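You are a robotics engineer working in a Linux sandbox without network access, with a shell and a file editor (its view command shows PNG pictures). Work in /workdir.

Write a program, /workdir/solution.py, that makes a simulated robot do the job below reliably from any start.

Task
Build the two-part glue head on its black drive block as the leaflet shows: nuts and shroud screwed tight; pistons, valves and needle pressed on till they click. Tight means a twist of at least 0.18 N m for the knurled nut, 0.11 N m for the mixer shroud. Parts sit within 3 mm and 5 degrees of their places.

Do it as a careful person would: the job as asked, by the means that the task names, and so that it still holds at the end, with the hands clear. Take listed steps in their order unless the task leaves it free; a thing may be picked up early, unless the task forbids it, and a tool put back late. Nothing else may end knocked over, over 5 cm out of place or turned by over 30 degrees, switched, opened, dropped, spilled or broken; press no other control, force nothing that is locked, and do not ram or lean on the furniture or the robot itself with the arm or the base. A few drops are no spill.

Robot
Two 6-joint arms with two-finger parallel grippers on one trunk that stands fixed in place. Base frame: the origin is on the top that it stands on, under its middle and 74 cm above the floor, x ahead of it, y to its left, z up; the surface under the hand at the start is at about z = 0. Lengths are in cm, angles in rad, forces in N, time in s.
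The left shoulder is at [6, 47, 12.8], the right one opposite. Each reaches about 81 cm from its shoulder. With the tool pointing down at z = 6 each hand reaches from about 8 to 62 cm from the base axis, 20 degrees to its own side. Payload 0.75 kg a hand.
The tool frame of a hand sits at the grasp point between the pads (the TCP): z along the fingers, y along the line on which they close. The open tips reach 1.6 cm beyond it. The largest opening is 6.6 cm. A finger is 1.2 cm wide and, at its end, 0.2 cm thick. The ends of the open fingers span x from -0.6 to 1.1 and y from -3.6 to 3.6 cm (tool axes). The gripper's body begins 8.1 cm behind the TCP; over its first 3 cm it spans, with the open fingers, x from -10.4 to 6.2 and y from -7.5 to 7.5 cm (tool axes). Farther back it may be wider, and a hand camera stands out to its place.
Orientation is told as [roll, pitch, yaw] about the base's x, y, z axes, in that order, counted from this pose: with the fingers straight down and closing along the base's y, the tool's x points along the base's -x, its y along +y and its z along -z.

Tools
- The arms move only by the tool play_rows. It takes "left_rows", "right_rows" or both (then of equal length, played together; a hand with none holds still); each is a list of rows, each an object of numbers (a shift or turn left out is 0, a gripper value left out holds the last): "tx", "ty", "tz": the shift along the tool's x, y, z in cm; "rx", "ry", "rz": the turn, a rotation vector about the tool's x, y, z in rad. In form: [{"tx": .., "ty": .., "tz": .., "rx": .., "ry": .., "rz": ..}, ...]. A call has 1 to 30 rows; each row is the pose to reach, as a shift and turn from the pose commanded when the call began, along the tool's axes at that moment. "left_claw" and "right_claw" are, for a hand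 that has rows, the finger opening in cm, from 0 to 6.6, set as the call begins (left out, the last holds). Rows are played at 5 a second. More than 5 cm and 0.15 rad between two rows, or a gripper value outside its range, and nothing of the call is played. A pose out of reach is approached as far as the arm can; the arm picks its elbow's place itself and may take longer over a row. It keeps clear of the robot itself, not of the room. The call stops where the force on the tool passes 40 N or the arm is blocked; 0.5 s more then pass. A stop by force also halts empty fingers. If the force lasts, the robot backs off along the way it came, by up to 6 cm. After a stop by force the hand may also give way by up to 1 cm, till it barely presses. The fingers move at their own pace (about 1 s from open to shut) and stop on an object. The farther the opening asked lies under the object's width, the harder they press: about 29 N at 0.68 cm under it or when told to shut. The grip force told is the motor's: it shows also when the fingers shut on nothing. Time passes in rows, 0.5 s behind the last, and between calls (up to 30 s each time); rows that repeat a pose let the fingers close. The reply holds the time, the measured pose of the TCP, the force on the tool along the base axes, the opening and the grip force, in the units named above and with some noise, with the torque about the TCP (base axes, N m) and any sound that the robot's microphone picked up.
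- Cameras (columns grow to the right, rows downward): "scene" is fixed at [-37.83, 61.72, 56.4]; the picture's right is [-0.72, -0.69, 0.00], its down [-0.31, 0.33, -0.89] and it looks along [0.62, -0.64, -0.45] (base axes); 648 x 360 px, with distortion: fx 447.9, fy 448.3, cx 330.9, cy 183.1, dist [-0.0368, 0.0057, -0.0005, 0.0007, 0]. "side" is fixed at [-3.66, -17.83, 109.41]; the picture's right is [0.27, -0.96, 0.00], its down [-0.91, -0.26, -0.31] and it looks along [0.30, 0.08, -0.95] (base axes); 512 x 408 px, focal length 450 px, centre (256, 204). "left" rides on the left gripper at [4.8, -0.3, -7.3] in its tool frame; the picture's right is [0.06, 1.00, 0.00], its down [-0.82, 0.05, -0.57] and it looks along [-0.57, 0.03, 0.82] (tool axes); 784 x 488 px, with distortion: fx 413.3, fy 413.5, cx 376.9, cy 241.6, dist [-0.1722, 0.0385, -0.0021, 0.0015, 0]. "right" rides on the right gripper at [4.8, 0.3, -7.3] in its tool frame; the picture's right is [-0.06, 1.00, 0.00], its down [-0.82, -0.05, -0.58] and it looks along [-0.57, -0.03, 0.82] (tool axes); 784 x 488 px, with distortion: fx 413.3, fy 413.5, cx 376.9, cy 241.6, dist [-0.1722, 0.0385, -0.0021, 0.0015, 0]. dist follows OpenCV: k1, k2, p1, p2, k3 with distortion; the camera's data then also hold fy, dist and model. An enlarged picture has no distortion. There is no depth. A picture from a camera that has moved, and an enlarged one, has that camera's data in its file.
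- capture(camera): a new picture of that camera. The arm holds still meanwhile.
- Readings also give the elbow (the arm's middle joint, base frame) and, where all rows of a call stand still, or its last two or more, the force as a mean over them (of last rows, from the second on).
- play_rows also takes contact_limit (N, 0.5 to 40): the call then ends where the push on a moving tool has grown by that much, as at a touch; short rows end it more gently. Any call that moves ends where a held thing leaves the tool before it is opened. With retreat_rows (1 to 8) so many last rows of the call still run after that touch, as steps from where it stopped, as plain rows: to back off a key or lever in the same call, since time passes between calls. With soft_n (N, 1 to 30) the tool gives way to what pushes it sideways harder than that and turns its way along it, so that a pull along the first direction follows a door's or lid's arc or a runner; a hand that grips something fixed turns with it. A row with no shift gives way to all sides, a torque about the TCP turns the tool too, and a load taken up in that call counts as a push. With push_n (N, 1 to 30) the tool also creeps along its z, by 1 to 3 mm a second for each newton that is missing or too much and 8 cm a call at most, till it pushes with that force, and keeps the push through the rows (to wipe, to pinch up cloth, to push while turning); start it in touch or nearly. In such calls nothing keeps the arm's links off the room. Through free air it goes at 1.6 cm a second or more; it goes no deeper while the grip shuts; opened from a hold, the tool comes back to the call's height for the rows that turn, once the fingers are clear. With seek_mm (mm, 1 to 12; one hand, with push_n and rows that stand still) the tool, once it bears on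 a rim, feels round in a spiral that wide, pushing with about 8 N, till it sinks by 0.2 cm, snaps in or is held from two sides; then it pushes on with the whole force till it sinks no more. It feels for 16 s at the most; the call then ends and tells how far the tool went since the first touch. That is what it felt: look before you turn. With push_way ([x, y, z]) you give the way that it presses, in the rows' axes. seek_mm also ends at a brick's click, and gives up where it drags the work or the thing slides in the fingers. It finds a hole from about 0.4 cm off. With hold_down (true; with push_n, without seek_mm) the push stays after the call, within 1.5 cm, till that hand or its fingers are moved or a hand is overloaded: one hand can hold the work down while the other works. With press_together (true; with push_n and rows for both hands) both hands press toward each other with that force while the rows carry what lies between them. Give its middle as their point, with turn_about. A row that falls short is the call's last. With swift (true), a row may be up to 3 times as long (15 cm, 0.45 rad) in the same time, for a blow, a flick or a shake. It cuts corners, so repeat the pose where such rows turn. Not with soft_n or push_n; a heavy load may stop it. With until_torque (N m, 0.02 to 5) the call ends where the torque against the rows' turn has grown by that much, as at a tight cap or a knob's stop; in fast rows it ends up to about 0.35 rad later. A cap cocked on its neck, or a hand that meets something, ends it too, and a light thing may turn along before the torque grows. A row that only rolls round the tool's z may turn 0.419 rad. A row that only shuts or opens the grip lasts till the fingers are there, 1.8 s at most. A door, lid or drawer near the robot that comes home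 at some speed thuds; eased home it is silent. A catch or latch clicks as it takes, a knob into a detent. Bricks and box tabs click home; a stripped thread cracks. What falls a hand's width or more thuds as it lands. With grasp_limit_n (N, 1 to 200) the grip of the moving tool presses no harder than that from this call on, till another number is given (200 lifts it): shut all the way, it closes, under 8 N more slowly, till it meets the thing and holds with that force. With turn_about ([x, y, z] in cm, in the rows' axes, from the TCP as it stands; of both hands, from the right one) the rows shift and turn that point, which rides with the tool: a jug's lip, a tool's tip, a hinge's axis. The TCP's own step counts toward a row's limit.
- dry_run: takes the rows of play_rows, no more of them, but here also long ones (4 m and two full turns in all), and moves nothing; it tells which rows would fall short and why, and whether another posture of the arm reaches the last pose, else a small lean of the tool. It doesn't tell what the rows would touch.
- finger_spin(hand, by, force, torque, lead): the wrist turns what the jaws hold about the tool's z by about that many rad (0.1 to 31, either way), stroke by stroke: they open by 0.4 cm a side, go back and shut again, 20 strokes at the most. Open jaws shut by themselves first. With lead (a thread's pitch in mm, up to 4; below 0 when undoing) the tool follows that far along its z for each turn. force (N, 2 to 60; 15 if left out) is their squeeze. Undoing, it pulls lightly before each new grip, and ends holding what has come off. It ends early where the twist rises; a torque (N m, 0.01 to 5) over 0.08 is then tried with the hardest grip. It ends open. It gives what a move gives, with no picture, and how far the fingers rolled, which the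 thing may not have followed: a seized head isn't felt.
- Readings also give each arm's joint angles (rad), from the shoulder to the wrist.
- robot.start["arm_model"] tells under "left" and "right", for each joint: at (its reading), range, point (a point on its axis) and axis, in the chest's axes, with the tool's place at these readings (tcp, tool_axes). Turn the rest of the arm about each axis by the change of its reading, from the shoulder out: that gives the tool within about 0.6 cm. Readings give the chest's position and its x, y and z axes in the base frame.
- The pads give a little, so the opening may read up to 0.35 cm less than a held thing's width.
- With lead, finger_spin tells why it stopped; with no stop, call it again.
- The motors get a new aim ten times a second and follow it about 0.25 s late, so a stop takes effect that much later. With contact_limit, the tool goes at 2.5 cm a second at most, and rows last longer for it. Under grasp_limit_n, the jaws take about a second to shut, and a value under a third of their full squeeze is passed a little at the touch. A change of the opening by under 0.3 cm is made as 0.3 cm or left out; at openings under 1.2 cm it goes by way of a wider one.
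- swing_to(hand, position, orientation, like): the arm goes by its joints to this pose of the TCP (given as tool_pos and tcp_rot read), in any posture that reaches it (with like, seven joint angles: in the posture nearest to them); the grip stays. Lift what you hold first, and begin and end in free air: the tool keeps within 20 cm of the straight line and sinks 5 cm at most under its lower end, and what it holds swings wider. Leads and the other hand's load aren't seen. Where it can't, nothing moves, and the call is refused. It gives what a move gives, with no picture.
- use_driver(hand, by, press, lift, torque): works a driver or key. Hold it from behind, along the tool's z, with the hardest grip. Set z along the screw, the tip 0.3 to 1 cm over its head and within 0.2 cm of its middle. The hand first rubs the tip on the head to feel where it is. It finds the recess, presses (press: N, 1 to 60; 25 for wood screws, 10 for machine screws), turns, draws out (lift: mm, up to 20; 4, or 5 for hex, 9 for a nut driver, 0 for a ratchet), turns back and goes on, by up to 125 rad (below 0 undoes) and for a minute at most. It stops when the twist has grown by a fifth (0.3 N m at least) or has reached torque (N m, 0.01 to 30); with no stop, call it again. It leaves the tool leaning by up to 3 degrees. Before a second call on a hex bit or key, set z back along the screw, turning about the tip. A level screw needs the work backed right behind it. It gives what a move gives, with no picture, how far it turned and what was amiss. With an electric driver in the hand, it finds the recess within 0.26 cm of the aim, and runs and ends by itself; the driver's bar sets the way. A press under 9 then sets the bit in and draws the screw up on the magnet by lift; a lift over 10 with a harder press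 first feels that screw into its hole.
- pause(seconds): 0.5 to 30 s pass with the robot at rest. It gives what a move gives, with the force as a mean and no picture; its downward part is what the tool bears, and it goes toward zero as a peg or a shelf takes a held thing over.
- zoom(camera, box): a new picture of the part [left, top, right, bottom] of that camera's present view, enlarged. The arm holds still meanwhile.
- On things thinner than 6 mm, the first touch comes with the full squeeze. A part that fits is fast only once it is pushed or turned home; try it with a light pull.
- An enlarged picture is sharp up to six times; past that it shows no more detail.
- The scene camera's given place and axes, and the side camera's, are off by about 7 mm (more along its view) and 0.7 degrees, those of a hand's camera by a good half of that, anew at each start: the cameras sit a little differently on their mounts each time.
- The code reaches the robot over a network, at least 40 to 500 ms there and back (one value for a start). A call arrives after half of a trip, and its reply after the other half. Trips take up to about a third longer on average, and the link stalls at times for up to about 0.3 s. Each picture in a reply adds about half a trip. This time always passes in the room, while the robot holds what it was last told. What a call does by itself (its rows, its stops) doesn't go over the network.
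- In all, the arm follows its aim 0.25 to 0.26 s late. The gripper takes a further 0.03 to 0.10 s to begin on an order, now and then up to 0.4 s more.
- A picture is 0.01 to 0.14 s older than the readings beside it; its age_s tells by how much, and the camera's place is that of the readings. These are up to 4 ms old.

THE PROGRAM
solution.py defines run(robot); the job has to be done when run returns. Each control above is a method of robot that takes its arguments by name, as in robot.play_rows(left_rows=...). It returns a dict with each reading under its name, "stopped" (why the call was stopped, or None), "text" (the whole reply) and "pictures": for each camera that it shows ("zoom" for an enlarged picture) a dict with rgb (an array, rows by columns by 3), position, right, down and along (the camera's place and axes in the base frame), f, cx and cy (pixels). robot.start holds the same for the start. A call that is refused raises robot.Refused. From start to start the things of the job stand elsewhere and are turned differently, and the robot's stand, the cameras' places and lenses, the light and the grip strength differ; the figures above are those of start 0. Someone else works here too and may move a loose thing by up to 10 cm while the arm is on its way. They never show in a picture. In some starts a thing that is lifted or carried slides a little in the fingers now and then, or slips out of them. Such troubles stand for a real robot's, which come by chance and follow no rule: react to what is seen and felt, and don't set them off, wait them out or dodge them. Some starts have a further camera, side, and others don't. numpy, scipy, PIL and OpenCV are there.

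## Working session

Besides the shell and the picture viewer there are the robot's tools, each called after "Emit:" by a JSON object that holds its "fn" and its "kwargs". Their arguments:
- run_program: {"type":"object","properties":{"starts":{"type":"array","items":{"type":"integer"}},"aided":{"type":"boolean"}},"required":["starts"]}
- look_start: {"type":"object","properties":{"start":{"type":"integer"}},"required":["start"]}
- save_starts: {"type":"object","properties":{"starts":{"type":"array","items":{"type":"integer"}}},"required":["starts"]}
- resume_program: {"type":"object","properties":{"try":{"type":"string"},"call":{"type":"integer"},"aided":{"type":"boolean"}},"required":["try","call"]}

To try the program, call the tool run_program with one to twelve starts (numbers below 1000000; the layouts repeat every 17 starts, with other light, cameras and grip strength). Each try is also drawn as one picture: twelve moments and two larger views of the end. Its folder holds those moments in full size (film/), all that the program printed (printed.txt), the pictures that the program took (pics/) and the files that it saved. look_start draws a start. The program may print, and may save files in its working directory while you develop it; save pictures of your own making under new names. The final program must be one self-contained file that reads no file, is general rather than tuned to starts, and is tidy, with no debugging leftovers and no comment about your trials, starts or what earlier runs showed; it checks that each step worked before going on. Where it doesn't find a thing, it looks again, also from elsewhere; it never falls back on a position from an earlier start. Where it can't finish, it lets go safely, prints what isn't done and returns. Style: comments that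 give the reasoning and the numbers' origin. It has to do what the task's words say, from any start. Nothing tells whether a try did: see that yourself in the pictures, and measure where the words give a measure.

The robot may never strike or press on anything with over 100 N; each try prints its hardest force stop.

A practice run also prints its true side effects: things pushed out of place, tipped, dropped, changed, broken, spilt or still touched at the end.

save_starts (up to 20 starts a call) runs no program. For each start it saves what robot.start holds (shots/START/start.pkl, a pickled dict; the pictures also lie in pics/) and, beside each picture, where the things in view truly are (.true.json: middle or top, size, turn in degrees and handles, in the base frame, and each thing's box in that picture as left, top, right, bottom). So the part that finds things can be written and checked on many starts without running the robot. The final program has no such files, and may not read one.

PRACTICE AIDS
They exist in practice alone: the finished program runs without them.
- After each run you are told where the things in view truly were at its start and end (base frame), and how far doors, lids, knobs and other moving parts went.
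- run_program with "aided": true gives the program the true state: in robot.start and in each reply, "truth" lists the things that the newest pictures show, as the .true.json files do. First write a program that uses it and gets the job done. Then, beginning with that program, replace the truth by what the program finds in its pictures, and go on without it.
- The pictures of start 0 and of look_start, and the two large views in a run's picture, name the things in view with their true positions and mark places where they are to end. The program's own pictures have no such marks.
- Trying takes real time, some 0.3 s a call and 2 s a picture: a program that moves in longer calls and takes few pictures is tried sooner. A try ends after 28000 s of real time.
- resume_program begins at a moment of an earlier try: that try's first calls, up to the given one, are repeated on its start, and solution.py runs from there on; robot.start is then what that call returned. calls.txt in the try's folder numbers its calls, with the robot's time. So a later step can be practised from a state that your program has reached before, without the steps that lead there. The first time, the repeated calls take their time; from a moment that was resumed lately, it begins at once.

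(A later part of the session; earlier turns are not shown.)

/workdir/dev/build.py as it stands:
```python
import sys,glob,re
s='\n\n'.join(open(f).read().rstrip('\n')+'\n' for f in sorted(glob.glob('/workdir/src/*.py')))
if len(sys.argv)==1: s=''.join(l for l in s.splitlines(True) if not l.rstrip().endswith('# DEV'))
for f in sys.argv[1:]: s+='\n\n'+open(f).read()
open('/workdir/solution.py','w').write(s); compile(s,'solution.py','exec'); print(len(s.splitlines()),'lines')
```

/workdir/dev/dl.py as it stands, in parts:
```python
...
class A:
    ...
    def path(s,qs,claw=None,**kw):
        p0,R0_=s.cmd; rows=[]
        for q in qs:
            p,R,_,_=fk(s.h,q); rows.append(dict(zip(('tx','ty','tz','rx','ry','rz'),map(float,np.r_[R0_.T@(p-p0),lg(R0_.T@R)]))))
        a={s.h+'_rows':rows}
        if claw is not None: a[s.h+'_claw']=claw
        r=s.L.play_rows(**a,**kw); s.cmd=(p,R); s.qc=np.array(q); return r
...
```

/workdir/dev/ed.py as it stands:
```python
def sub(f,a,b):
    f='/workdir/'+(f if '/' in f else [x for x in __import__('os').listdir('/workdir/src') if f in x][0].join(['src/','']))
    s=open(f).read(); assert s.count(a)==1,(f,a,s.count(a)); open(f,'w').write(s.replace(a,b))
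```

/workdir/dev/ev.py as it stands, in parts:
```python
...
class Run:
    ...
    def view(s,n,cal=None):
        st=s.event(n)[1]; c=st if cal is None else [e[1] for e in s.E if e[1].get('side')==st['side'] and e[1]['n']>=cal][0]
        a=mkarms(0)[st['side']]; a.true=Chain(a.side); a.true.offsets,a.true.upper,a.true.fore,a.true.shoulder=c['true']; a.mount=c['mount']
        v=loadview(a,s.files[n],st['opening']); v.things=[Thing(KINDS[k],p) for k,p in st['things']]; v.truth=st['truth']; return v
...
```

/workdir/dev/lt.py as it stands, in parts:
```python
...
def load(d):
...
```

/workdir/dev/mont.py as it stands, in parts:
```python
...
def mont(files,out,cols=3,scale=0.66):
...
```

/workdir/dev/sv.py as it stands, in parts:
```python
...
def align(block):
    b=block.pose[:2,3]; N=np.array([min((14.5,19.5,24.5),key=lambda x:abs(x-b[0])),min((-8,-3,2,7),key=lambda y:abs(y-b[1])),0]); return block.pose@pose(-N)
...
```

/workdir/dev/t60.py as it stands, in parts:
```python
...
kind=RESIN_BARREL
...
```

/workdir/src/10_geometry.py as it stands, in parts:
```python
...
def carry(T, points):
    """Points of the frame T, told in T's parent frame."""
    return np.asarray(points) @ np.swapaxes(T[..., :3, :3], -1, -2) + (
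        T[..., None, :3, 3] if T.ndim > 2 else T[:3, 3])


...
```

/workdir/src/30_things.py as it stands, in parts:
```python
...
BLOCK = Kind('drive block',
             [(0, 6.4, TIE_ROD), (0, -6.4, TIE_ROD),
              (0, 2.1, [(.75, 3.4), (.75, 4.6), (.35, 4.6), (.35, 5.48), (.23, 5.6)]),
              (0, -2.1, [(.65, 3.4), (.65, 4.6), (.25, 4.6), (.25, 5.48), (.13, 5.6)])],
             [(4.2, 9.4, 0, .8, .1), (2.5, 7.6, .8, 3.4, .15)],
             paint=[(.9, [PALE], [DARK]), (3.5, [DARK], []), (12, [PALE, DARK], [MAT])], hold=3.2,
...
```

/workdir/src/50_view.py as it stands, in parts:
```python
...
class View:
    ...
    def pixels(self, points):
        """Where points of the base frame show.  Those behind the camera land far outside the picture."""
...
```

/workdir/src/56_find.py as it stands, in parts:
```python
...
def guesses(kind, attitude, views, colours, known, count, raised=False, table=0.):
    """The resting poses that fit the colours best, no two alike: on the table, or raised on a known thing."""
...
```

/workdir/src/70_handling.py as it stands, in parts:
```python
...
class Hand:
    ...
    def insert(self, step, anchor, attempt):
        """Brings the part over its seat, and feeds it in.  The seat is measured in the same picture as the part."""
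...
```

View /tmp/a.png

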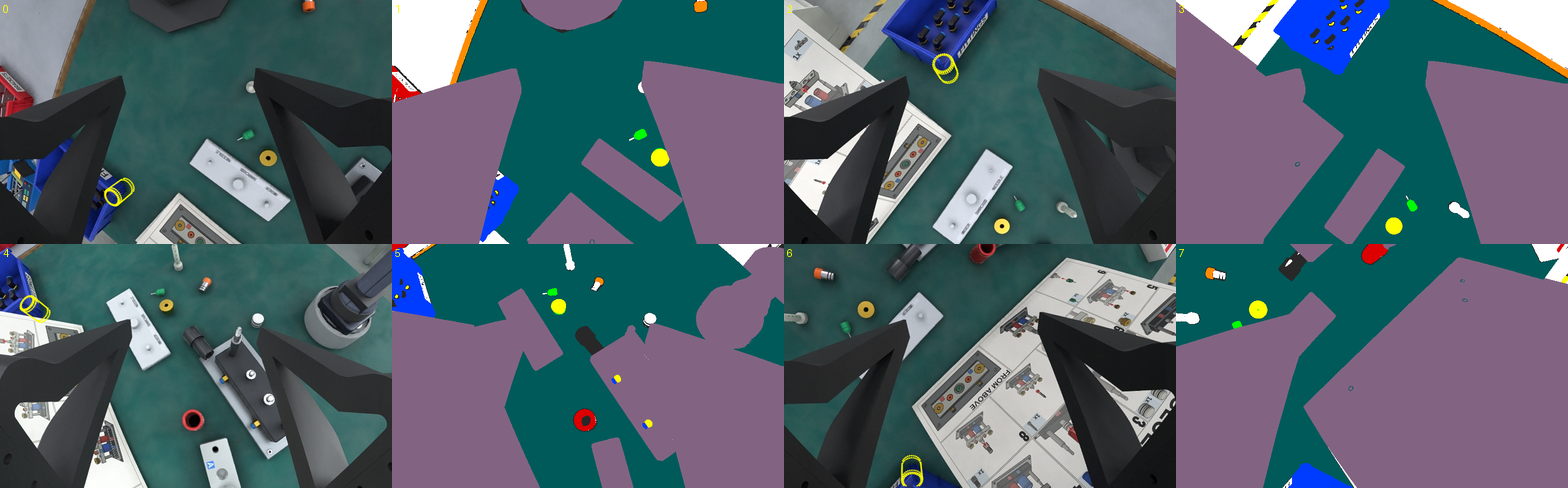

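```bash
cd /workdir/dev; cat > e1.py <<'EOF'
import sys; sys.path.insert(0,'/workdir/dev')
from ed import sub
sub('56_find','''        best = np.argsort(-scores)[:kept]
        places = places[best]
    places, found = places[scores[best] > .6 * scores.max()].astype(float), []
    while len(places) and len(found) < count:
        found.append(places[0] @ rest)
        apart = np.linalg.norm(carry(places, points[:12]) - carry(places[0], points[:12]), axis=2).max(1)
        places = places[apart > .6 + .2 * kind.radius]
    return found
''','''        best = np.argsort(-scores)[:kept]
        places, scores = places[best], scores[best]
    scores, found = scores * (scores > .55 * scores.max()), []
    while scores.max() > 0 and len(found) < count:
        found.append(places[scores.argmax()] @ rest)
        apart = np.linalg.norm(carry(places, points[:12]) - carry(places[scores.argmax()], points[:12]), axis=2).max(1)
        # Places near a guess count for less, or the corner of a bin of the same colour would use up all guesses.
        scores = scores * np.select([apart < .6 + .2 * kind.radius, apart < 8], [0, .75], 1)
    return found
''')
sub('56_find','2 if raised else 4, raised)','2 if raised else 5, raised)')
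EOF
python3 e1.py; cd ..; python3 dev/build.py exp/dev.py; cd dev; OMP_NUM_THREADS=1 python3 t60.py; grep -n "nut" ../runs/035_start67/log.txt | head -60; grep -n TROUBLE ../runs/035_start67/log.txt
```

```text
2133 lines
[3, 17, 19, 21, 23, 25, 27, 30, 44, 46, 48, 50, 52, 54, 59, 62, 65, 67, 69, 72, 78, 81, 84, 87, 90] ['post', 'stand of an arm', 'stand of an arm', 'drive block', 'leaflet', 'peg board', 'manifold']
2059 4.0 383
[array([ 46.8, -35.8]), array([ 4.5, 24.5]), array([ 45. , -36.4]), array([ 5.1, 23.3])]
score true 0.4697247718087759 others 0.5104166666666666 4
2113 6.0 576
[array([ 47.1, -35.8]), array([ 4.5, 24.5]), array([ 47.7, -49.6]), array([ 47.7, -37. ])]
score true 0.47967033071832343 others 0.5852534562211982 65
21:54 find knurled nut [30.58 27.62] z1.0 c0.84 q0.79 s1.21; [ 28.03 -38.56] z1.0 c0.88 q0.69 s1.13
22:57 find knurled nut [30.61 27.65] z1.0 c0.84 q0.73 s1.15; [ 28.03 -38.56] z1.0 c0.88 q0.69 s1.13
23:60 find knurled nut [ 28.04 -38.55] z1.0 c0.90 q0.73 s1.18; [30.61 27.65] z1.0 c0.84 q0.73 s1.15
24:60 find knurled nut [30.61 27.65] z1.0 c0.84 q0.73 s1.15; [30.85 27.9 ] z0.6 c0.92 q0.44 s0.90
106:218 PLAN knurled nut [30.54 27.74  1.03] left lean 0  cost 1.1 (0.5 0.6) seat
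131:322 DONE knurled nut 552.0
132:322 PLAN knurled nut [ 28.09 -38.49   1.03] right lean 0  cost 1.1 (0.5 0.6) seat
137:333 find knurled nut 
138:335 find knurled nut [ 27.64 -36.84] z0.5 c0.68 q0.41 s0.75; [ 27.77 -36.82] z0.5 c0.63 q0.37 s0.69
139:337 find knurled nut [ 27.67 -36.86] z0.5 c0.73 q0.35 s0.72; [ 27.63 -36.87] z0.5 c0.70 q0.36 s0.72
140:339 find knurled nut [ 27.63 -36.87] z0.5 c0.79 q0.32 s0.71; [ 27.64 -36.86] z0.5 c0.80 q0.31 s0.71
141:341 find knurled nut [ 27.63 -36.87] z0.5 c0.79 q0.32 s0.71; [ 27.64 -36.86] z0.5 c0.80 q0.31 s0.71
142:343 find knurled nut [ 27.61 -36.89] z0.5 c0.79 q0.31 s0.71; [ 27.42 -36.5 ] z0.4 c0.67 q0.34 s0.67
143:345 find knurled nut [ 27.43 -36.52] z0.4 c0.73 q0.33 s0.70; [ 27.63 -36.87] z0.5 c0.76 q0.31 s0.69
144:347 find knurled nut [ 27.63 -36.86] z0.5 c0.80 q0.31 s0.71; [ 27.61 -36.87] z0.5 c0.80 q0.30 s0.70
145:349 find knurled nut [ 27.62 -36.86] z0.5 c0.82 q0.30 s0.71; [ 27.75 -36.81] z0.5 c0.77 q0.29 s0.68
146:351 find knurled nut [ 27.74 -36.81] z0.5 c0.76 q0.29 s0.67; [ 27.6  -36.47] z0.5 c0.78 q0.24 s0.63
147:353 find knurled nut [ 27.8  -36.32] z0.4 c0.85 q0.26 s0.68; [ 27.72 -36.81] z0.6 c0.78 q0.29 s0.67
148:355 find knurled nut [ 27.8  -36.32] z0.4 c0.85 q0.26 s0.68; [ 27.72 -36.81] z0.6 c0.78 q0.29 s0.67
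149:357 find knurled nut [ 27.8  -36.32] z0.4 c0.85 q0.26 s0.68; [ 27.72 -36.81] z0.6 c0.78 q0.29 s0.67
150:359 find knurled nut [ 27.8  -36.32] z0.4 c0.85 q0.26 s0.68; [ 27.72 -36.81] z0.6 c0.78 q0.29 s0.67
151:362 find knurled nut [ 27.8  -36.32] z0.4 c0.85 q0.26 s0.68; [ 27.72 -36.81] z0.6 c0.78 q0.29 s0.67
152:364 find knurled nut [ 27.8  -36.32] z0.4 c0.85 q0.26 s0.68; [ 27.72 -36.81] z0.6 c0.78 q0.29 s0.67
153:366 find knurled nut [ 27.8  -36.32] z0.4 c0.85 q0.26 s0.68; [ 27.72 -36.81] z0.6 c0.78 q0.29 s0.67
154:368 find knurled nut [ 27.8  -36.32] z0.4 c0.85 q0.26 s0.68; [ 27.72 -36.81] z0.6 c0.78 q0.29 s0.67
155:370 find knurled nut [ 27.8  -36.32] z0.4 c0.85 q0.26 s0.68; [ 27.72 -36.81] z0.6 c0.78 q0.29 s0.67
156:372 find knurled nut [ 27.8  -36.32] z0.4 c0.85 q0.26 s0.68; [ 27.72 -36.81] z0.6 c0.78 q0.29 s0.67
157:372 TROUBLE Trouble('the knurled nut is lost')
158:372 find knurled nut 
159:375 find knurled nut [ 27.53 -36.52] z0.5 c0.63 q0.34 s0.66; [ 27.93 -36.86] z0.5 c0.47 q0.38 s0.61
160:377 find knurled nut [ 27.55 -36.54] z0.5 c0.71 q0.29 s0.65; [ 27.41 -36.28] z0.5 c0.57 q0.35 s0.63
161:379 find knurled nut [ 27.63 -36.96] z0.5 c0.76 q0.32 s0.70; [ 27.73 -36.24] z0.4 c0.78 q0.26 s0.65
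162:381 find knurled nut [ 27.53 -36.42] z0.3 c0.77 q0.30 s0.69; [ 27.62 -36.96] z0.5 c0.76 q0.28 s0.66
163:383 find knurled nut [ 28.   -36.23] z0.4 c0.70 q0.32 s0.67; [ 27.45 -36.23] z0.5 c0.63 q0.32 s0.64
164:385 find knurled nut [ 27.42 -36.46] z0.2 c0.77 q0.39 s0.78; [ 27.48 -36.49] z0.5 c0.70 q0.33 s0.67
165:385 PLAN knurled nut [ 27.42 -36.46   1.16] right lean 24  cost 3.0 (1.9 0.7) seat
192:462 DONE knurled nut 829.6
59:114 TROUBLE Trouble('it did not go in')
136:333 TROUBLE Lost('it slipped out of the fingers')
157:372 TROUBLE Trouble('the knurled nut is lost')
```

```bash
cd /workdir/dev; cat > t67.py <<'EOF'
from ev import *
r=Run('035_start67')
ims=[]
for n in 335,337,339,341,343,377,379,381:
    v=r.view(n); block=[t for t in v.things if t.kind is BLOCK][0]; A=align(block)
    o=[o for o in v.truth if o['name']=='knurled nut' and o['centre'][1]<-20]
    print(n,[(carry(A,x['centre']),x['tilt'],x['yaw'],x.get('size')) for x in o])
    c=v.pixels(np.array([[27.6,-36.6,1.]]))[0].astype(int)
    im=cv2.copyMakeBorder(v.raw,60,60,60,60,0)[c[1]:c[1]+120,c[0]:c[0]+120]
    if im.shape[:2]==(120,120): ims.append(cv2.resize(im,None,fx=3,fy=3,interpolation=cv2.INTER_CUBIC))
mont(ims,'/tmp/a.png',4,1)
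EOF
OMP_NUM_THREADS=1 python3 t67.py
```

```text
335 [(array([ 27.58, -36.79,   1.3 ]), 90, -166.0, [2.6, 2.6, 2.1])]
337 [(array([ 27.58, -36.79,   1.3 ]), 90, -166.0, [2.6, 2.6, 2.1])]
339 [(array([ 27.58, -36.79,   1.3 ]), 90, -166.0, [2.6, 2.6, 2.1])]
341 [(array([ 27.58, -36.79,   1.3 ]), 90, -166.0, [2.6, 2.6, 2.1])]
343 [(array([ 27.58, -36.79,   1.3 ]), 90, -166.0, [2.6, 2.6, 2.1])]
377 [(array([ 27.58, -36.79,   1.3 ]), 90, -166.0, [2.6, 2.6, 2.1])]
379 [(array([ 27.58, -36.79,   1.3 ]), 90, -166.0, [2.6, 2.6, 2.1])]
381 [(array([ 27.58, -36.79,   1.3 ]), 90, -166.0, [2.6, 2.6, 2.1])]
```

View /tmp/a.png

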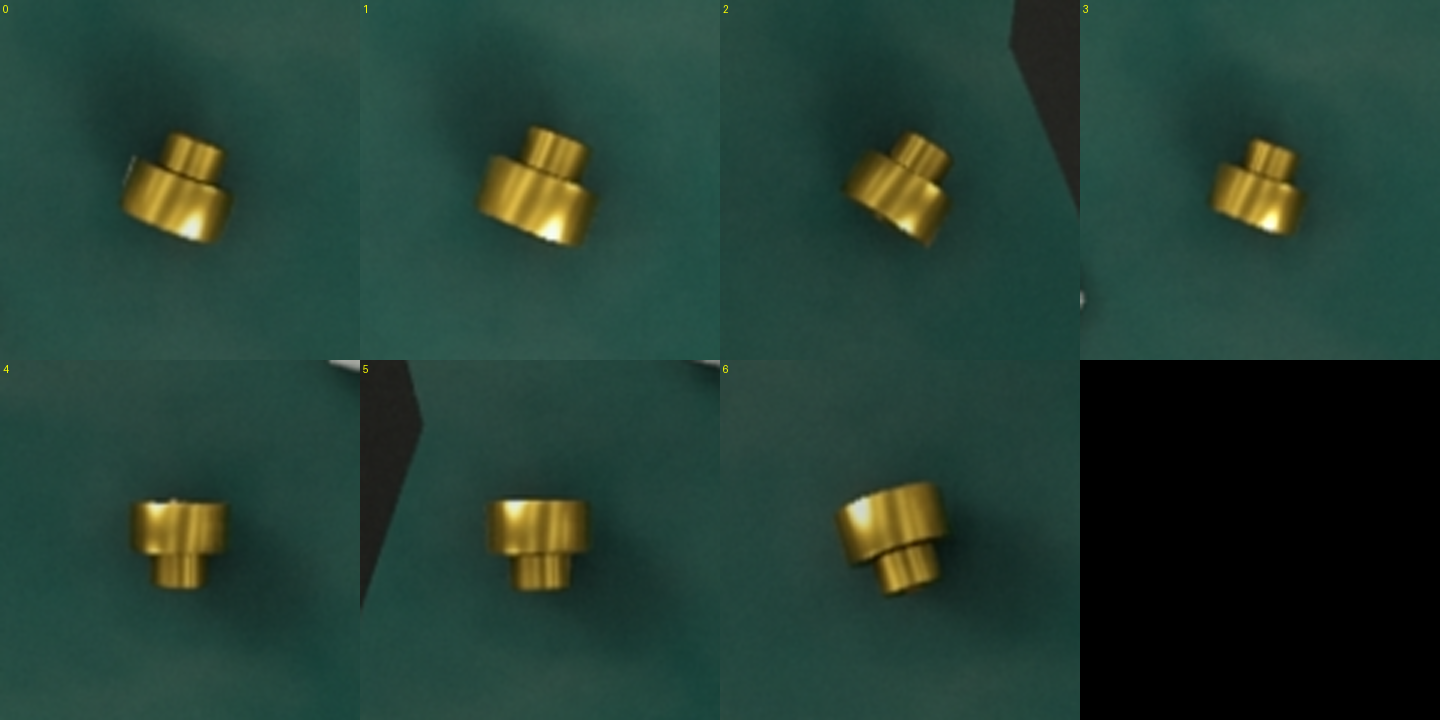

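```bash
cd /workdir/dev; cat > t68.py <<'EOF'
import glob,pickle,collections,os
seen=collections.defaultdict(set)
for d in sorted(glob.glob('/workdir/runs/0[23]*_start*')):
    try: E,calls=pickle.load(open(d+'/events.pkl','rb'))
    except Exception: continue
    for e in E:
        if e[0]=='picture':
            for o in e[1].get('truth') or []:
                if o.get('tilt',0)>12 and o['centre'][2]<2.6 and 'leaflet' not in o['name']:
                    seen[o['name']].add((round(o['tilt']),round(o['centre'][2],1)))
for k,v in seen.items(): print(k,sorted(v))
EOF
python3 t68.py; cat ../src/70_handling.py
```

```text
check valve [(63, 2.3), (84, 1.8), (84, 2.1), (84, 2.2), (85, 2.3), (85, 2.5), (87, 2.0), (87, 2.2), (87, 2.3), (87, 2.5), (88, 0.7), (88, 0.8), (88, 2.4), (88, 2.5)]
mixer shroud [(84, 1.7), (95, 1.3), (95, 1.4)]
dosing needle [(83, 0.8), (89, 1.4), (89, 2.4), (90, 0.6), (90, 1.4), (91, 2.5), (92, 2.3), (92, 2.5), (94, 2.4)]
small piston [(90, 0.9), (90, 1.0)]
large piston [(90, 1.4)]
knurled nut [(59, 1.2), (90, 1.3), (180, 1.1)]
# ---------------------------------------------------------------- handling a part

HOVER = 1.3   # how high a part's foot stops over its seat's mouth while it is measured
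# Snaps take about 12 N, and from about 17 N on a part slides between the pads.
GRIP_BEARS = 14.5


class Lost(Trouble):
    """A part is not where it was thought to be."""


def widest(arm, room, tool, width):
    """The opening that leaves most room on both sides of the fingers at this tool pose."""
    openings = np.minimum(width + np.array([SPARE, 1.2, 2.]), OPEN)
    clear = room.clearance(arm, np.tile(arm.solve(tool), (3, 1)), openings)
    return openings[np.argmax(np.minimum(clear, (openings - width) / 2) + 1e-3 * openings)]


def lookout(arm, room, above, part, opening):
    """A posture at or behind the pose above a part, from which the camera has the part well in its picture."""
    for back in 0, 2, 4, 7:
        tool = above @ pose(-back * Z)
        x, y, z = carry(inverse(tool @ arm.mount), part.middle)
        q = arm.solve(tool)
        if abs(y / z) < .36 and joint_room(q) > 0 and (not back or room.clearance(arm, q, opening)[0] > .5):
            return q
    return arm.solve(above)


class Hand:
    """One arm at work on one part, from taking it to letting it go."""

    def __init__(self, cell, part, plan):
        self.cell, self.part, self.plan, self.arm = cell, part, plan, plan.arm
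        self.held = None   # the part's pose in the tool's frame
        self.width = 0.    # the opening with the part between the pads
        self.room = cell.room(part)

    def take(self):
        """Takes a last look at the part, grips and lifts it.  Tells False if the plan no longer fits its place."""
        cell, arm, part, plan = self.cell, self.arm, self.part, self.plan
        tool = plan.start @ plan.grasp.pose
        opening = widest(arm, self.room, tool, plan.grasp.width)
        cell.park(cell.other(arm))
        cell.travel(arm, lookout(arm, self.room, way_up(tool, plan.lift)[-1], part, opening), opening)
        view = cell.picture(arm)
        fit = examine(part, view, cell.known(part))
        log('before', part, fit, view)  # DEV
        if fit.quality < .35:
            raise Lost('it is not where it was')
        moved, part.pose = fit.pose @ inverse(part.pose), fit.pose
        plan.start, before, tool = moved @ plan.start, tool, moved @ tool
        way = way_up(tool, plan.lift)
        if (np.linalg.norm(gap(tool, before) * np.repeat([1, 3], 3)) > .8
                or joint_room(arm.solve(np.array([tool, *way]))).min() < -.01):
            return False
        for waypoint in way[:-1]:
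            arm.slide(waypoint)
        if not arm.arrive(tool):
            self.let_go(opening, plan.lift)
            raise Lost('the fingers did not get round it')
        held = inverse(arm.tool()) @ plan.start
        if plan.grasp.makeshift:   # the pads will square it up, and it is laid down that much turned
            askew = (heading_of(arm.tool()[:3, 1]) - heading_of(plan.start[:3, 2]) + np.pi / 4) % (np.pi / 2) - np.pi / 4
            start, plan.goal = (swung(where, Z * plan.grasp.hold, askew) for where in (plan.start, plan.goal))
            held = inverse(arm.tool()) @ start
        arm.grip(0, 5, grasp_limit_n=200)
        log('gripped', part, arm, tool)  # DEV
        least = .8 if plan.grasp.makeshift else plan.grasp.width - .45
        if not least < arm.opening < plan.grasp.width + .2:
            self.let_go(opening, plan.lift)
            raise Lost('the fingers did not shut on it')
        # Shutting has drawn it to the middle between the pads.
        self.held, self.width = shifted(held, -Y * carry(held, Z * plan.grasp.hold)[1]), arm.opening
        for waypoint in way:
            arm.slide(waypoint, 2)
        return True

    def holds(self):
        return self.held is not None and self.arm.opening > min(self.width - .3, .5 * self.width)

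    def bring(self, where, height):
        """Carries the part to above a place, and sees there how it now sits in the fingers.  Gives the view."""
        arm = self.arm
        self.cell.travel(arm, arm.solve(shifted(where @ inverse(self.held), Z * height)), holding=(self.part, self.held))
        if not self.holds():
            raise Lost('it slipped out of the fingers')
        view = self.cell.picture(arm)
        # Between the pads it can shift, and swivel about the line on which they close.
        part = Thing(self.part.kind, view.tool @ self.held)
        pinch = pose(carry(part.pose, Z * self.plan.grasp.hold), view.tool[:3, :3])
        fit = Fit(part, [view], pinch, [.15, .05, .1, .015, .02, .015], starts=32)
        for play in [.4, .05, .55, .015, .02, .015], [.35, .05, .45, .015, .22, .015]:
            wide = Fit(part, [view], pinch, play, starts=128)
            if wide.quality > fit.quality + .045:   # more than the added freedom gains by chance
                fit = wide
        log('in hand', self.part, fit, view)  # DEV
        if fit.quality < (.2 if part.kind is MIXER else .33):   # the mixer's edges are faint
            raise Trouble('it is not seen in the fingers')
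        self.held = inverse(view.tool) @ fit.pose
        return view

    def tool_for(self, where):
        """The tool pose that puts the part at a place."""
        tool = where @ inverse(self.held)
        q = self.arm.solve(tool)
        if joint_room(q) < -.03 or self.room.clearance(self.arm, q, self.arm.opening)[0] < -.35:
            raise Trouble('it has slid too far in the fingers')
        return tool

    def let_go(self, opening, rise):
        arm, self.held = self.arm, None
        arm.relax()
        arm.grip(opening, 3)
        for waypoint in way_up(arm.tool(), rise):
            arm.slide(waypoint, 2)

    def leave(self, where, rise):
        """Lets go of the part, which is to stay at this place."""
        self.part.pose = where
        self.let_go(widest(self.arm, self.room, self.arm.tool(), self.plan.grasp.width), rise)

    def set_down(self, where, rise):
        """Puts the part on the table.  If the hand can't make up for how it has slid, it rights itself there."""
        self.bring(where, 2.)
        try:
            tool = self.tool_for(where)
        except Trouble:
            tool = where @ self.plan.grasp.pose
            tool = shifted(tool, -Z * min(carry(tool @ self.held, self.part.kind.rims[:, 0])[:, 2].min(), 0))
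        self.arm.creep(tool, .1, self.held[:3, 3])
        self.leave(where, rise)

    def put_back(self):
        """Returns the part to where it was taken from, by feel, as it isn't known just how it is held."""
        arm, where, lift = self.arm, self.plan.start, self.plan.lift
        tool = where @ self.plan.grasp.pose
        *low, high = way_up(tool, lift)
        try:
            self.cell.travel(arm, arm.solve(high), holding=(self.part, self.held))
            for waypoint in low:
                arm.slide(waypoint)
        except Trouble:   # then onto whatever is below
            tool = shifted(arm.tool(), Z * (tool - arm.tool())[2, 3])
            where = tool @ self.held
        height = (arm.tool() - tool)[2, 3]
        try:
            while height > .25 and arm.bearing() < TOUCH:
                height = max(height - .5, 0)
                arm.slide(shifted(tool, Z * height))
        finally:
            self.leave(where, lift)

    def insert(self, step, anchor, attempt):
        """Brings the part over its seat, and feeds it in.  The seat is measured in the same picture as the part."""
        arm, part, seat = self.arm, self.part, self.plan.goal
        view = self.bring(seat, step.entry + HOVER)
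        others = self.cell.known(part) + [Thing(part.kind, view.tool @ self.held)]
        fit = Fit(anchor, [view], view.pose, [.1, .1, .1, .004, .004, .004], others)
        log('anchor', anchor, fit, view)  # DEV
        if fit.quality > GOOD_FIT - .1:
            seat = fit.pose @ inverse(anchor.pose) @ seat
        # After two misses the measurement is in doubt, most of all along the line of sight.
        aside = unit(view.pose[:3, 2] * [1, 1, 0]) * .16 * (0, 0, 1, -1)[attempt]
        goal, foot = self.tool_for(shifted(seat, aside)), self.held[:3, 3]
        arm.clicked = False
        arm.creep(shifted(goal, Z * (step.entry + .25)), .04, foot)
        for depth in -.03, .2:
            if arm.bearing() < TOUCH:
                arm.nudge(shifted(goal, Z * (step.entry - depth)), foot)
            log('entry', part, arm, goal, foot)  # DEV

        def height():
            return -arm.miss(goal, foot)[2]

        # A soft arm that is sent 6 mm on presses with a few newtons only, if the part stands on a rim.
        for level in np.linspace(max(step.entry - .6, step.rest), step.rest, 1 + int(step.entry / 2)):
            arm.follow(arm.line(shifted(goal, Z * level), .38), .4, free=False)
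            log('down', part, arm, goal, foot)  # DEV
            if height() > level + .3 and not arm.clicked:
                arm.press(8, goal, foot)
                log('shove', part, arm, goal, foot)  # DEV
                if height() > max(level + .3, step.entry - .25) and not arm.clicked:
                    raise Trouble('it did not go in')
        for force in step.forces:
            if step.clicks:
                over = arm.clicked or height() < -.2 or step.stays and arm.bearing() > GRIP_BEARS
            else:
                over = height() < step.rest + .12
            if over:
                break
            arm.press(force, goal, foot)
            log('press %d' % force, part, arm, goal, foot)  # DEV
        if not (arm.clicked or (step.stays and height() < step.stays if step.clicks else height() < step.rest + .3)):
            raise Trouble('it did not go home')
        self.leave(shifted(self.plan.goal, Z * (.4 if step.clicks else step.rest)), self.plan.rise)
        part.home = step.clicks and arm.clicked
```

```bash
cd /workdir; grep -n "likeness\|attitude\|LYING\|UPSIDE" src/*.py | grep -v "^src/56_find"; cat src/35_room.py src/40_grasps.py
```

```text
src/30_things.py:203:STANDING, LYING, UPSIDE_DOWN = range(3)
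src/30_things.py:206:def resting(kind, place, heading, attitude):
src/30_things.py:208:    R = about(2, heading) @ about(1, (0, np.pi / 2 + kind.slant, np.pi)[attitude])
src/30_things.py:209:    return pose(np.r_[place, kind.lying_height if attitude == LYING else kind.height / 2] - R[:, 2] * kind.height / 2, R)
src/60_cell.py:138:    def search(self, kind, views, spots, attitudes, known):
src/60_cell.py:142:            fits = find(kind, views, known, attitudes) if views else []
src/60_cell.py:169:                attitudes = [LYING] if kind is LEAFLET else [STANDING] if kind is PEG_BOARD else [STANDING, LYING]
src/60_cell.py:170:                where = self.search(kind, views, self.everywhere() * (kind is not PEG_BOARD), attitudes, self.things)
src/60_cell.py:194:                            [STANDING, LYING] + [UPSIDE_DOWN] * part.kind.flips, self.known(part))
# ---------------------------------------------------------------- keeping clear

def finger_balls():
    """One shut finger as balls.  Rows: z, its two edges in x, its inner and outer face in y."""
    sections = np.array([[1.5, -.35, .85, 0, .2], [.6, -.6, 1.1, .08, .42], [-.5, -.9, 1.3, .2, .8],
                         [-2, -1.5, 1.7, .35, 1.4], [-4, -2.3, 2.3, .55, 2.2], [-7, -2.8, 2.8, .7, 2.7]])[::-1]
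    balls = []
    for z in (1.5, 1., .5, 0, -.6, -1.3, -2.2, -3.3, -4.6, -6.2):
        x0, x1, inner, outer = (np.interp(z, sections[:, 0], column) for column in sections.T[1:])
        r = (outer - inner) / 2
        balls += [[x, inner + r, z, r] for x in np.linspace(x0 + r, x1 - r, 3)]
    return np.array(balls)


FINGER = finger_balls()
# The rail of the fingers, the camera on +x, the housing on -x and the wrist, each with 0.4 cm to spare.
HAND_BODY = np.array([[x, y, -9.3, 2.2] for x in (-1, .6) for y in np.linspace(-6.1, 6.1, 6)]
                     + [[4.9, 0, -8.3, 1.7], [3.2, 0, -10.5, 2], [-8.4, 0, -12, 3.7], [-4.4, 0, -12.5, 3.7],
                        [0, 0, -13, 4], [0, 0, -17, 4], [0, 0, -20.5, 4]])


JOINT_LEVERS = np.array([45., 45, 40, 18, 20, 9])   # cm that the hand sweeps per rad of each joint
CRUISING_HEIGHT = 8.   # clears the tallest loose part, wherever someone may have put it


def arm_balls(arm, postures, opening, load):
    """For each posture, the middles of the balls that fill hand, load and forearm; and their radii."""
    balls = np.concatenate([FINGER, FINGER * [1, -1, 1, 1], HAND_BODY] + [load] * (load is not None))
    spread = np.r_[np.repeat([.5, -.5], len(FINGER)), np.zeros(len(balls) - 2 * len(FINGER))]
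    elbow, wrist, T = arm.true.links(np.atleast_2d(postures))
    hand = carry(T, balls[:, :3]) + spread[:, None] * (T[:, :3, 1] * np.reshape(opening, (-1, 1)))[:, None]
    forearm = wrist[:, None] + np.linspace(.15, .9, 5)[:, None] * (elbow - wrist)[:, None]
    return np.concatenate([hand, forearm], 1), np.r_[balls[:, 3], [4] * 5]


class Room:
    """What the arms have to keep clear of: the table and a list of things."""

    def __init__(self, things):
        self.solids = [(inverse(thing.pose @ pose(centre)), np.array(half) - [r, r, 0], r, thing.margin,
                        carry(thing.pose, centre), np.linalg.norm(half))
                       for thing in things for centre, half, r in thing.kind.prisms]

    def distance(self, points, beyond=5.):
        """Distance of points from the nearest thing, exact up to `beyond`."""
        flat = points.reshape(-1, 3).astype(np.float32)
        nearest = np.full(len(flat), beyond, np.float32)
        for to_local, half, r, margin, centre, size in self.solids:
            reach = size + margin + beyond
            near = np.flatnonzero(np.abs(flat[:, 2] - centre[2]) < reach)
            near = near[np.abs(flat[near, 1] - centre[1]) < reach]
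            out = np.abs(carry(to_local, flat[near])) - half
            side = np.hypot(np.maximum(out[:, 0], 0), np.maximum(out[:, 1], 0)) - r - margin
            side += np.minimum(out[:, :2].max(1), 0)
            away = np.hypot(np.maximum(side, 0), np.maximum(out[:, 2], 0)) + np.minimum(np.maximum(side, out[:, 2]), 0)
            nearest[near] = np.minimum(nearest[near], away)
        return nearest.reshape(points.shape[:-1])

    def clearance(self, arm, postures, opening, load=None):
        """For each posture, the least room round hand, forearm and the balls of a load; 3 at most."""
        points, radii = arm_balls(arm, postures, opening, load)
        # The robot judges by its own model of the arm how near the hand is to a stand.
        told = points + (arm.chain.tool(postures) - arm.tool(postures))[..., None, :3, 3]
        room = np.min([self.distance(points, 7.), ROUND_STANDS.distance(told, 7.), points[..., 2]], axis=0)
        return np.minimum((room - radii).min(1), 3)

    def route(self, arm, goal, opening, load=None):
        """A joint path from where the arm stands to the goal, by way of a lazily checked road map."""
        ends = np.array([arm.q, goal])
        random = np.random.default_rng(0)

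        def lowest(postures):
            points, radii = arm_balls(arm, postures, opening, load)
            return (points[..., 2] - radii).min(1)

        at_ends, tight, low = arm.tool(ends), self.clearance(arm, ends, opening, load), lowest(ends)

        def passable(a, b):
            q = np.linspace(a, b, 3 + int(np.abs(b - a) @ JOINT_LEVERS / 1.2))
            # The arm cuts corners by up to 2 cm at speed; only near the ends may there be less room.
            from_ends = arm.tool(q)[:, None, :3, 3] - at_ends[:, :3, 3]
            height = np.minimum(low - 1.5 + np.linalg.norm(from_ends[..., :2], axis=2), CRUISING_HEIGHT).min(1)
            room = np.minimum(tight - .25 + .2 * np.linalg.norm(from_ends, axis=2), 2.2).min(1)
            return (lowest(q) > height).all() and (self.clearance(arm, q, opening, load) > room).all()

        if passable(*ends):
            return [goal]
        above = arm.solve(np.array([shifted(T, Z * up) for T in at_ends for up in (2, 5, 9, 14)]))
        nodes = np.r_[ends, above[joint_room(above) > 0]]
        blocked, checked = {(0, 1)}, set()
        for spread in (0, .15, .3, .5):
            if spread:
                near = nodes[random.integers(min(len(nodes), 10), size=(2, 70))]
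                more = near[0] + random.random((70, 1)) ** 2 * (near[1] - near[0]) + random.normal(0, spread, (70, 6))
                more = np.clip(more - [0, spread, 0, 0, 0, 0], JOINT_LOW, JOINT_HIGH)
                nodes = np.r_[nodes, more[self.clearance(arm, more, opening, load) > 2.4][:25]]
            length = np.linalg.norm((nodes[:, None] - nodes) * JOINT_LEVERS, axis=2) + 4
            for _ in range(150):
                for i, j in blocked:
                    length[i, j] = length[j, i] = 0
                before = dijkstra(length, indices=1, return_predecessors=True)[1]
                path = [0]
                while before[path[-1]] >= 0:
                    path.append(before[path[-1]])
                if path[-1] != 1:
                    break
                for leg in zip(path, path[1:]):
                    if leg not in checked and not passable(*nodes[list(leg)]):
                        blocked.add(leg)
                        break
                    checked.add(leg)
                else:
                    return list(nodes[path[1:]])
        raise Trouble('no free way for the arm')


ROUND_STANDS = Room([Thing(KEEP_OUT, pose(place), .2) for place in STANDS])


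def way_up(tool, rise):
    """The tool poses by which a hand leaves a part: straight up, or back along its fingers under a keep-out zone."""
    if np.linalg.norm((tool[..., None, :3, 3] - STANDS)[..., :2], axis=-1).min(initial=99) > 16:
        return [shifted(tool, Z * rise)]
    return [shifted(tool, 1.3 * Z), shifted(tool, 1.3 * Z) @ pose(-Z * rise)]
# ---------------------------------------------------------------- choosing grasps
# The fingers close across a part's axis, and the hand may lean against that axis by any angle.  A
# lying part is taken with a slanted hand, which is slanted the other way once the part is upright.

LEANS = np.radians([0, 12, 24, 35, 45, 55, 68, 90, 112, 125, 140, 180,
                    -12, -24, -35, -45, -55, -68, -90, -112, -125, -140])
SPARE = .7   # the least by which the fingers open wider than the part


class Grasp:
    """A way to hold a part: the tool's pose in the part's frame, and what speaks against it."""

    def __init__(self, frame, hold, pinch, width, cost, makeshift=False):
        R = frame @ TOOL_DOWN
        self.pose = pose(Z * hold - R @ pinch, R)
        self.hold, self.width, self.cost, self.makeshift = hold, width, cost, makeshift


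def proper_grasps(kind):
    """The grasps in which a part can be built in."""
    if kind is MANIFOLD:   # by its sides, or from anywhere by its round boss
        holds = ([(heading, kind.hold, kind.width, 0) for heading in (np.pi / 2, -np.pi / 2)]
                 + [(heading, 3.5, 2.56, 1.5) for heading in np.arange(0, 6.28, np.pi / 6)])
    else:
        holds = [(0, kind.hold, kind.width, 0)]
    # The part's axis passes through the middle of the pads, or nearer their tips if it lies low.
    # With a positive lean the camera is above the hand at the seat, and sees more.
    return [Grasp(about(2, heading) @ about(1, lean), hold, [across, 0, along], width,
                  cost + more + abs(np.sin(lean)) + .4 * (lean < 0))
            for heading, hold, width, cost in holds for across, along, more in ((.2, .9, 0), (.3, 1.2, .5))
            for lean in LEANS if kind is not MANIFOLD or abs(lean) < 1]


def makeshift_grasps(arms, room, kind, where):
    """Grasps that only take a lying part out of a tight corner: off its middle, askew or by its ends.

    They are found by drawing many at random, and again near the best of those.
    """
    first, last = (.4, .9) if kind is NEEDLE else (.5, kind.height - .4)
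    by_ends = kind is not NEEDLE and kind.height + SPARE < OPEN

    def grasp(draw):
        hold, skew, lean, across, along, side, way = draw
        hold, skew, width = first + hold * (last - first), skew - .5, max(kind.width, kind.foot)
        if by_ends and way > .7:
            hold, skew, width = kind.height / 2, skew / 2 + np.pi / 2, kind.height
        frame = about(0, skew) @ about(1, (.6 + 1.95 * lean) * (1 if side > .5 else -1))
        askew = min(abs(skew), abs(skew - np.pi / 2))
        return Grasp(frame, hold, [.65 * across - .05, 0, 1 + .35 * along], width + 1.6 * askew, 1 + 2 * askew, True)

    draws = CHANCE.random((400, 7))
    for spread in .15, .08, .04, 0:
        grasps = [grasp(draw) for draw in draws]
        costs = Station(arms, room, grasps, kind, where, least=-3).costs.min(0) + [g.cost for g in grasps]
        best = np.argsort(costs)[:15]
        draws = np.r_[draws[best], np.clip(np.repeat(draws[best], 12, 0) + CHANCE.normal(0, spread, (180, 7)), 0, 1)]
    return [grasps[i] for i in best]


def rolls_of(kind, where, step):
    """The poses of a part that look the same, as far as a grasp can make use of them, and their costs."""
    if kind is MANIFOLD:
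        angles = costs = np.zeros(1)
    elif is_lying(where):   # the fingers have to close nearly level
        slopes = np.tile([0, .15, -.15, .3, -.3], 2)
        angles, costs = np.arctan2(where[2, 1], where[2, 0]) + np.repeat([0, np.pi], 5) + slopes, 3 * np.abs(slopes)
    else:
        angles = np.arange(0, 6.28, step)
        costs = 0 * angles
    return where @ pose(rotation=about(2, angles)), costs


def reach_costs(arm, room, tools, openings, rise, least):
    """What speaks against coming down to each tool pose from `rise` above; inf if it can't be done."""
    costs = np.full(len(tools), np.inf)
    good = np.flatnonzero(tools[:, 2, 2] < -.3)
    q = arm.solve(np.array([tools[good], *way_up(tools[good], rise / 2), way_up(tools[good], rise)[-1]]))
    joints = joint_room(q).min(0)
    fine = (joints > 0) & (np.nan_to_num(np.abs(np.diff(q, axis=0))).max((0, 2), initial=0) < .6)
    if fine.any():
        good, q, joints = good[fine], q[:, fine], joints[fine]
        clear = np.min([room.clearance(arm, level, openings[good]) for level in q]
                       + [room.clearance(arm, q[0], openings[good] - SPARE)], axis=0)
        # Near the stretched arm and the straight wrist, small steps of the tool are large ones of the joints.
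        awkward = (np.maximum(1 - joints / .06, 0) + np.maximum(1 - q[0, :, 2], 0) * 2
                   + np.maximum(.6 - q[0, :, 4], 0) * 2 + np.abs(q[0, :, 3]) * .15 + np.abs(q[0, :, 5]) * .05)
        tight = .5 / (np.maximum(clear, 0) + .15) - 40 * np.minimum(clear, 0)
        costs[good] = np.where(clear > least, awkward + tight, np.inf)
    return costs


class Station:
    """A pose at which a part is taken or left.  For each arm and grasp: its cost, and how the part is rolled.

    A clearance just under nothing only eats into the margins, and is let pass as a last resort.
    whim adds chance costs of up to that size, by which the hand comes from another side.
    """

    def __init__(self, arms, room, grasps, kind, where, rise=0., step=.2, least=-.15, whim=0.):
        self.pose = where
        # High enough for the fingertips to clear the part's highest point.
        self.rise = max(rise, 2.2 + max(where[2, 2] * (end - kind.hold) for end in (0, kind.height))
                        + kind.width / 2 * is_lying(where))
        rolls, slopes = rolls_of(kind, where, step)
        usable = [i for i, grasp in enumerate(grasps) if is_lying(where) or not grasp.makeshift]
        tools = np.concatenate([rolls @ grasps[i].pose for i in usable])
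        openings = np.repeat([grasps[i].width + SPARE for i in usable], len(rolls))
        costs = np.full((len(arms), len(grasps), len(rolls)), np.inf)
        costs[:, usable] = np.reshape([reach_costs(arm, room, tools, openings, self.rise, least) for arm in arms],
                                      (len(arms), -1, len(rolls))) + slopes
        costs += whim / 2 * (CHANCE.random((len(arms), len(grasps), 1)) + CHANCE.random((len(arms), 1, len(rolls))))
        self.costs, self.rolled = costs.min(2), rolls[costs.argmin(2)]


def stopovers(room, kind, lying):
    """Free places on the table at which a part can change hands or be taken anew."""
    grid = np.array([[x, y, .6] for x in np.arange(13, 40., 1.5) for y in np.arange(-39, 39.1, 1.5)])
    size = 7.6 if kind is MANIFOLD else max(kind.height * lying, kind.width) / 2
    spare = room.distance(grid, 14.) - size
    best = {np.argmax(np.minimum(spare, 6) - .2 * np.linalg.norm(grid[:, :2] - wish, axis=1))
            for wish in ([24, 15], [24, -15], [31, 0], [24, 30], [24, -30])}
    return [resting(kind, grid[i, :2], heading, lying) for i in best if spare[i] > 1.5
            for heading in (np.arange(0, 6.28, np.pi / 3) if lying or kind is MANIFOLD else [0])]


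class Carry:
    """The first leg of the cheapest way that takes a part from where it is to its seat.

    Setting it down on the way costs as much as a quite awkward grasp, and more if it is laid down, as
    it may roll.  If the seat isn't ready yet, `later` is the room as it will be by then, and the part
    only goes to a stopover.
    """

    def __init__(self, arms, room, kind, where, seat, rise, later=None, whim=0.):
        grasps = proper_grasps(kind)
        start = Station(arms, room, grasps, kind, where, whim=whim)
        if is_lying(where) and kind is not MANIFOLD and start.costs.min() > 4:
            grasps += makeshift_grasps(arms, room, kind, where)
            start = Station(arms, room, grasps, kind, where, whim=whim)
        stations, tolls = [start, Station(arms, later or room, grasps, kind, seat, rise, whim=whim)], [0, 0]
        stations[1].costs += kind.fussy * np.hypot(*np.array([grasp.pose[2, :2] for grasp in grasps]).T)
        for lying, toll in (None, 0), (False, 4.), (True, 6.):
            if lying is not None and not (lying and kind is MANIFOLD):
                more = [Station(arms, later or room, grasps, kind, place, step=.4)
                        for place in stopovers(later or room, kind, lying)]
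                stations, tolls = stations + more, tolls + [toll] * len(more)
            costs = np.array([station.costs for station in stations])
            legs = (costs[:, None] + costs + [grasp.cost for grasp in grasps]).reshape(len(costs), len(costs), -1)
            lengths = legs.min(2) + np.array(tolls)
            lengths[:, 0] = np.inf
            totals = lengths[0] + dijkstra(lengths.T, indices=1)
            if later:
                totals[1] = np.inf
            to = totals.argmin()
            if totals[to] < 7 + toll or np.isinf(start.costs).all():
                break
        arm, grasp = np.unravel_index(legs[0, to].argmin(), start.costs.shape)
        self.cost, self.arm, self.grasp, self.to_seat = totals[to], arms[arm], grasps[grasp], to == 1
        self.start, self.goal = start.rolled[arm, grasp], stations[to].rolled[arm, grasp]
        self.lift, self.rise, self.start_cost = start.rise, stations[to].rise, start.costs.min()
        self.c = start.costs[arm, grasp], stations[to].costs[arm, grasp]  # DEV
```

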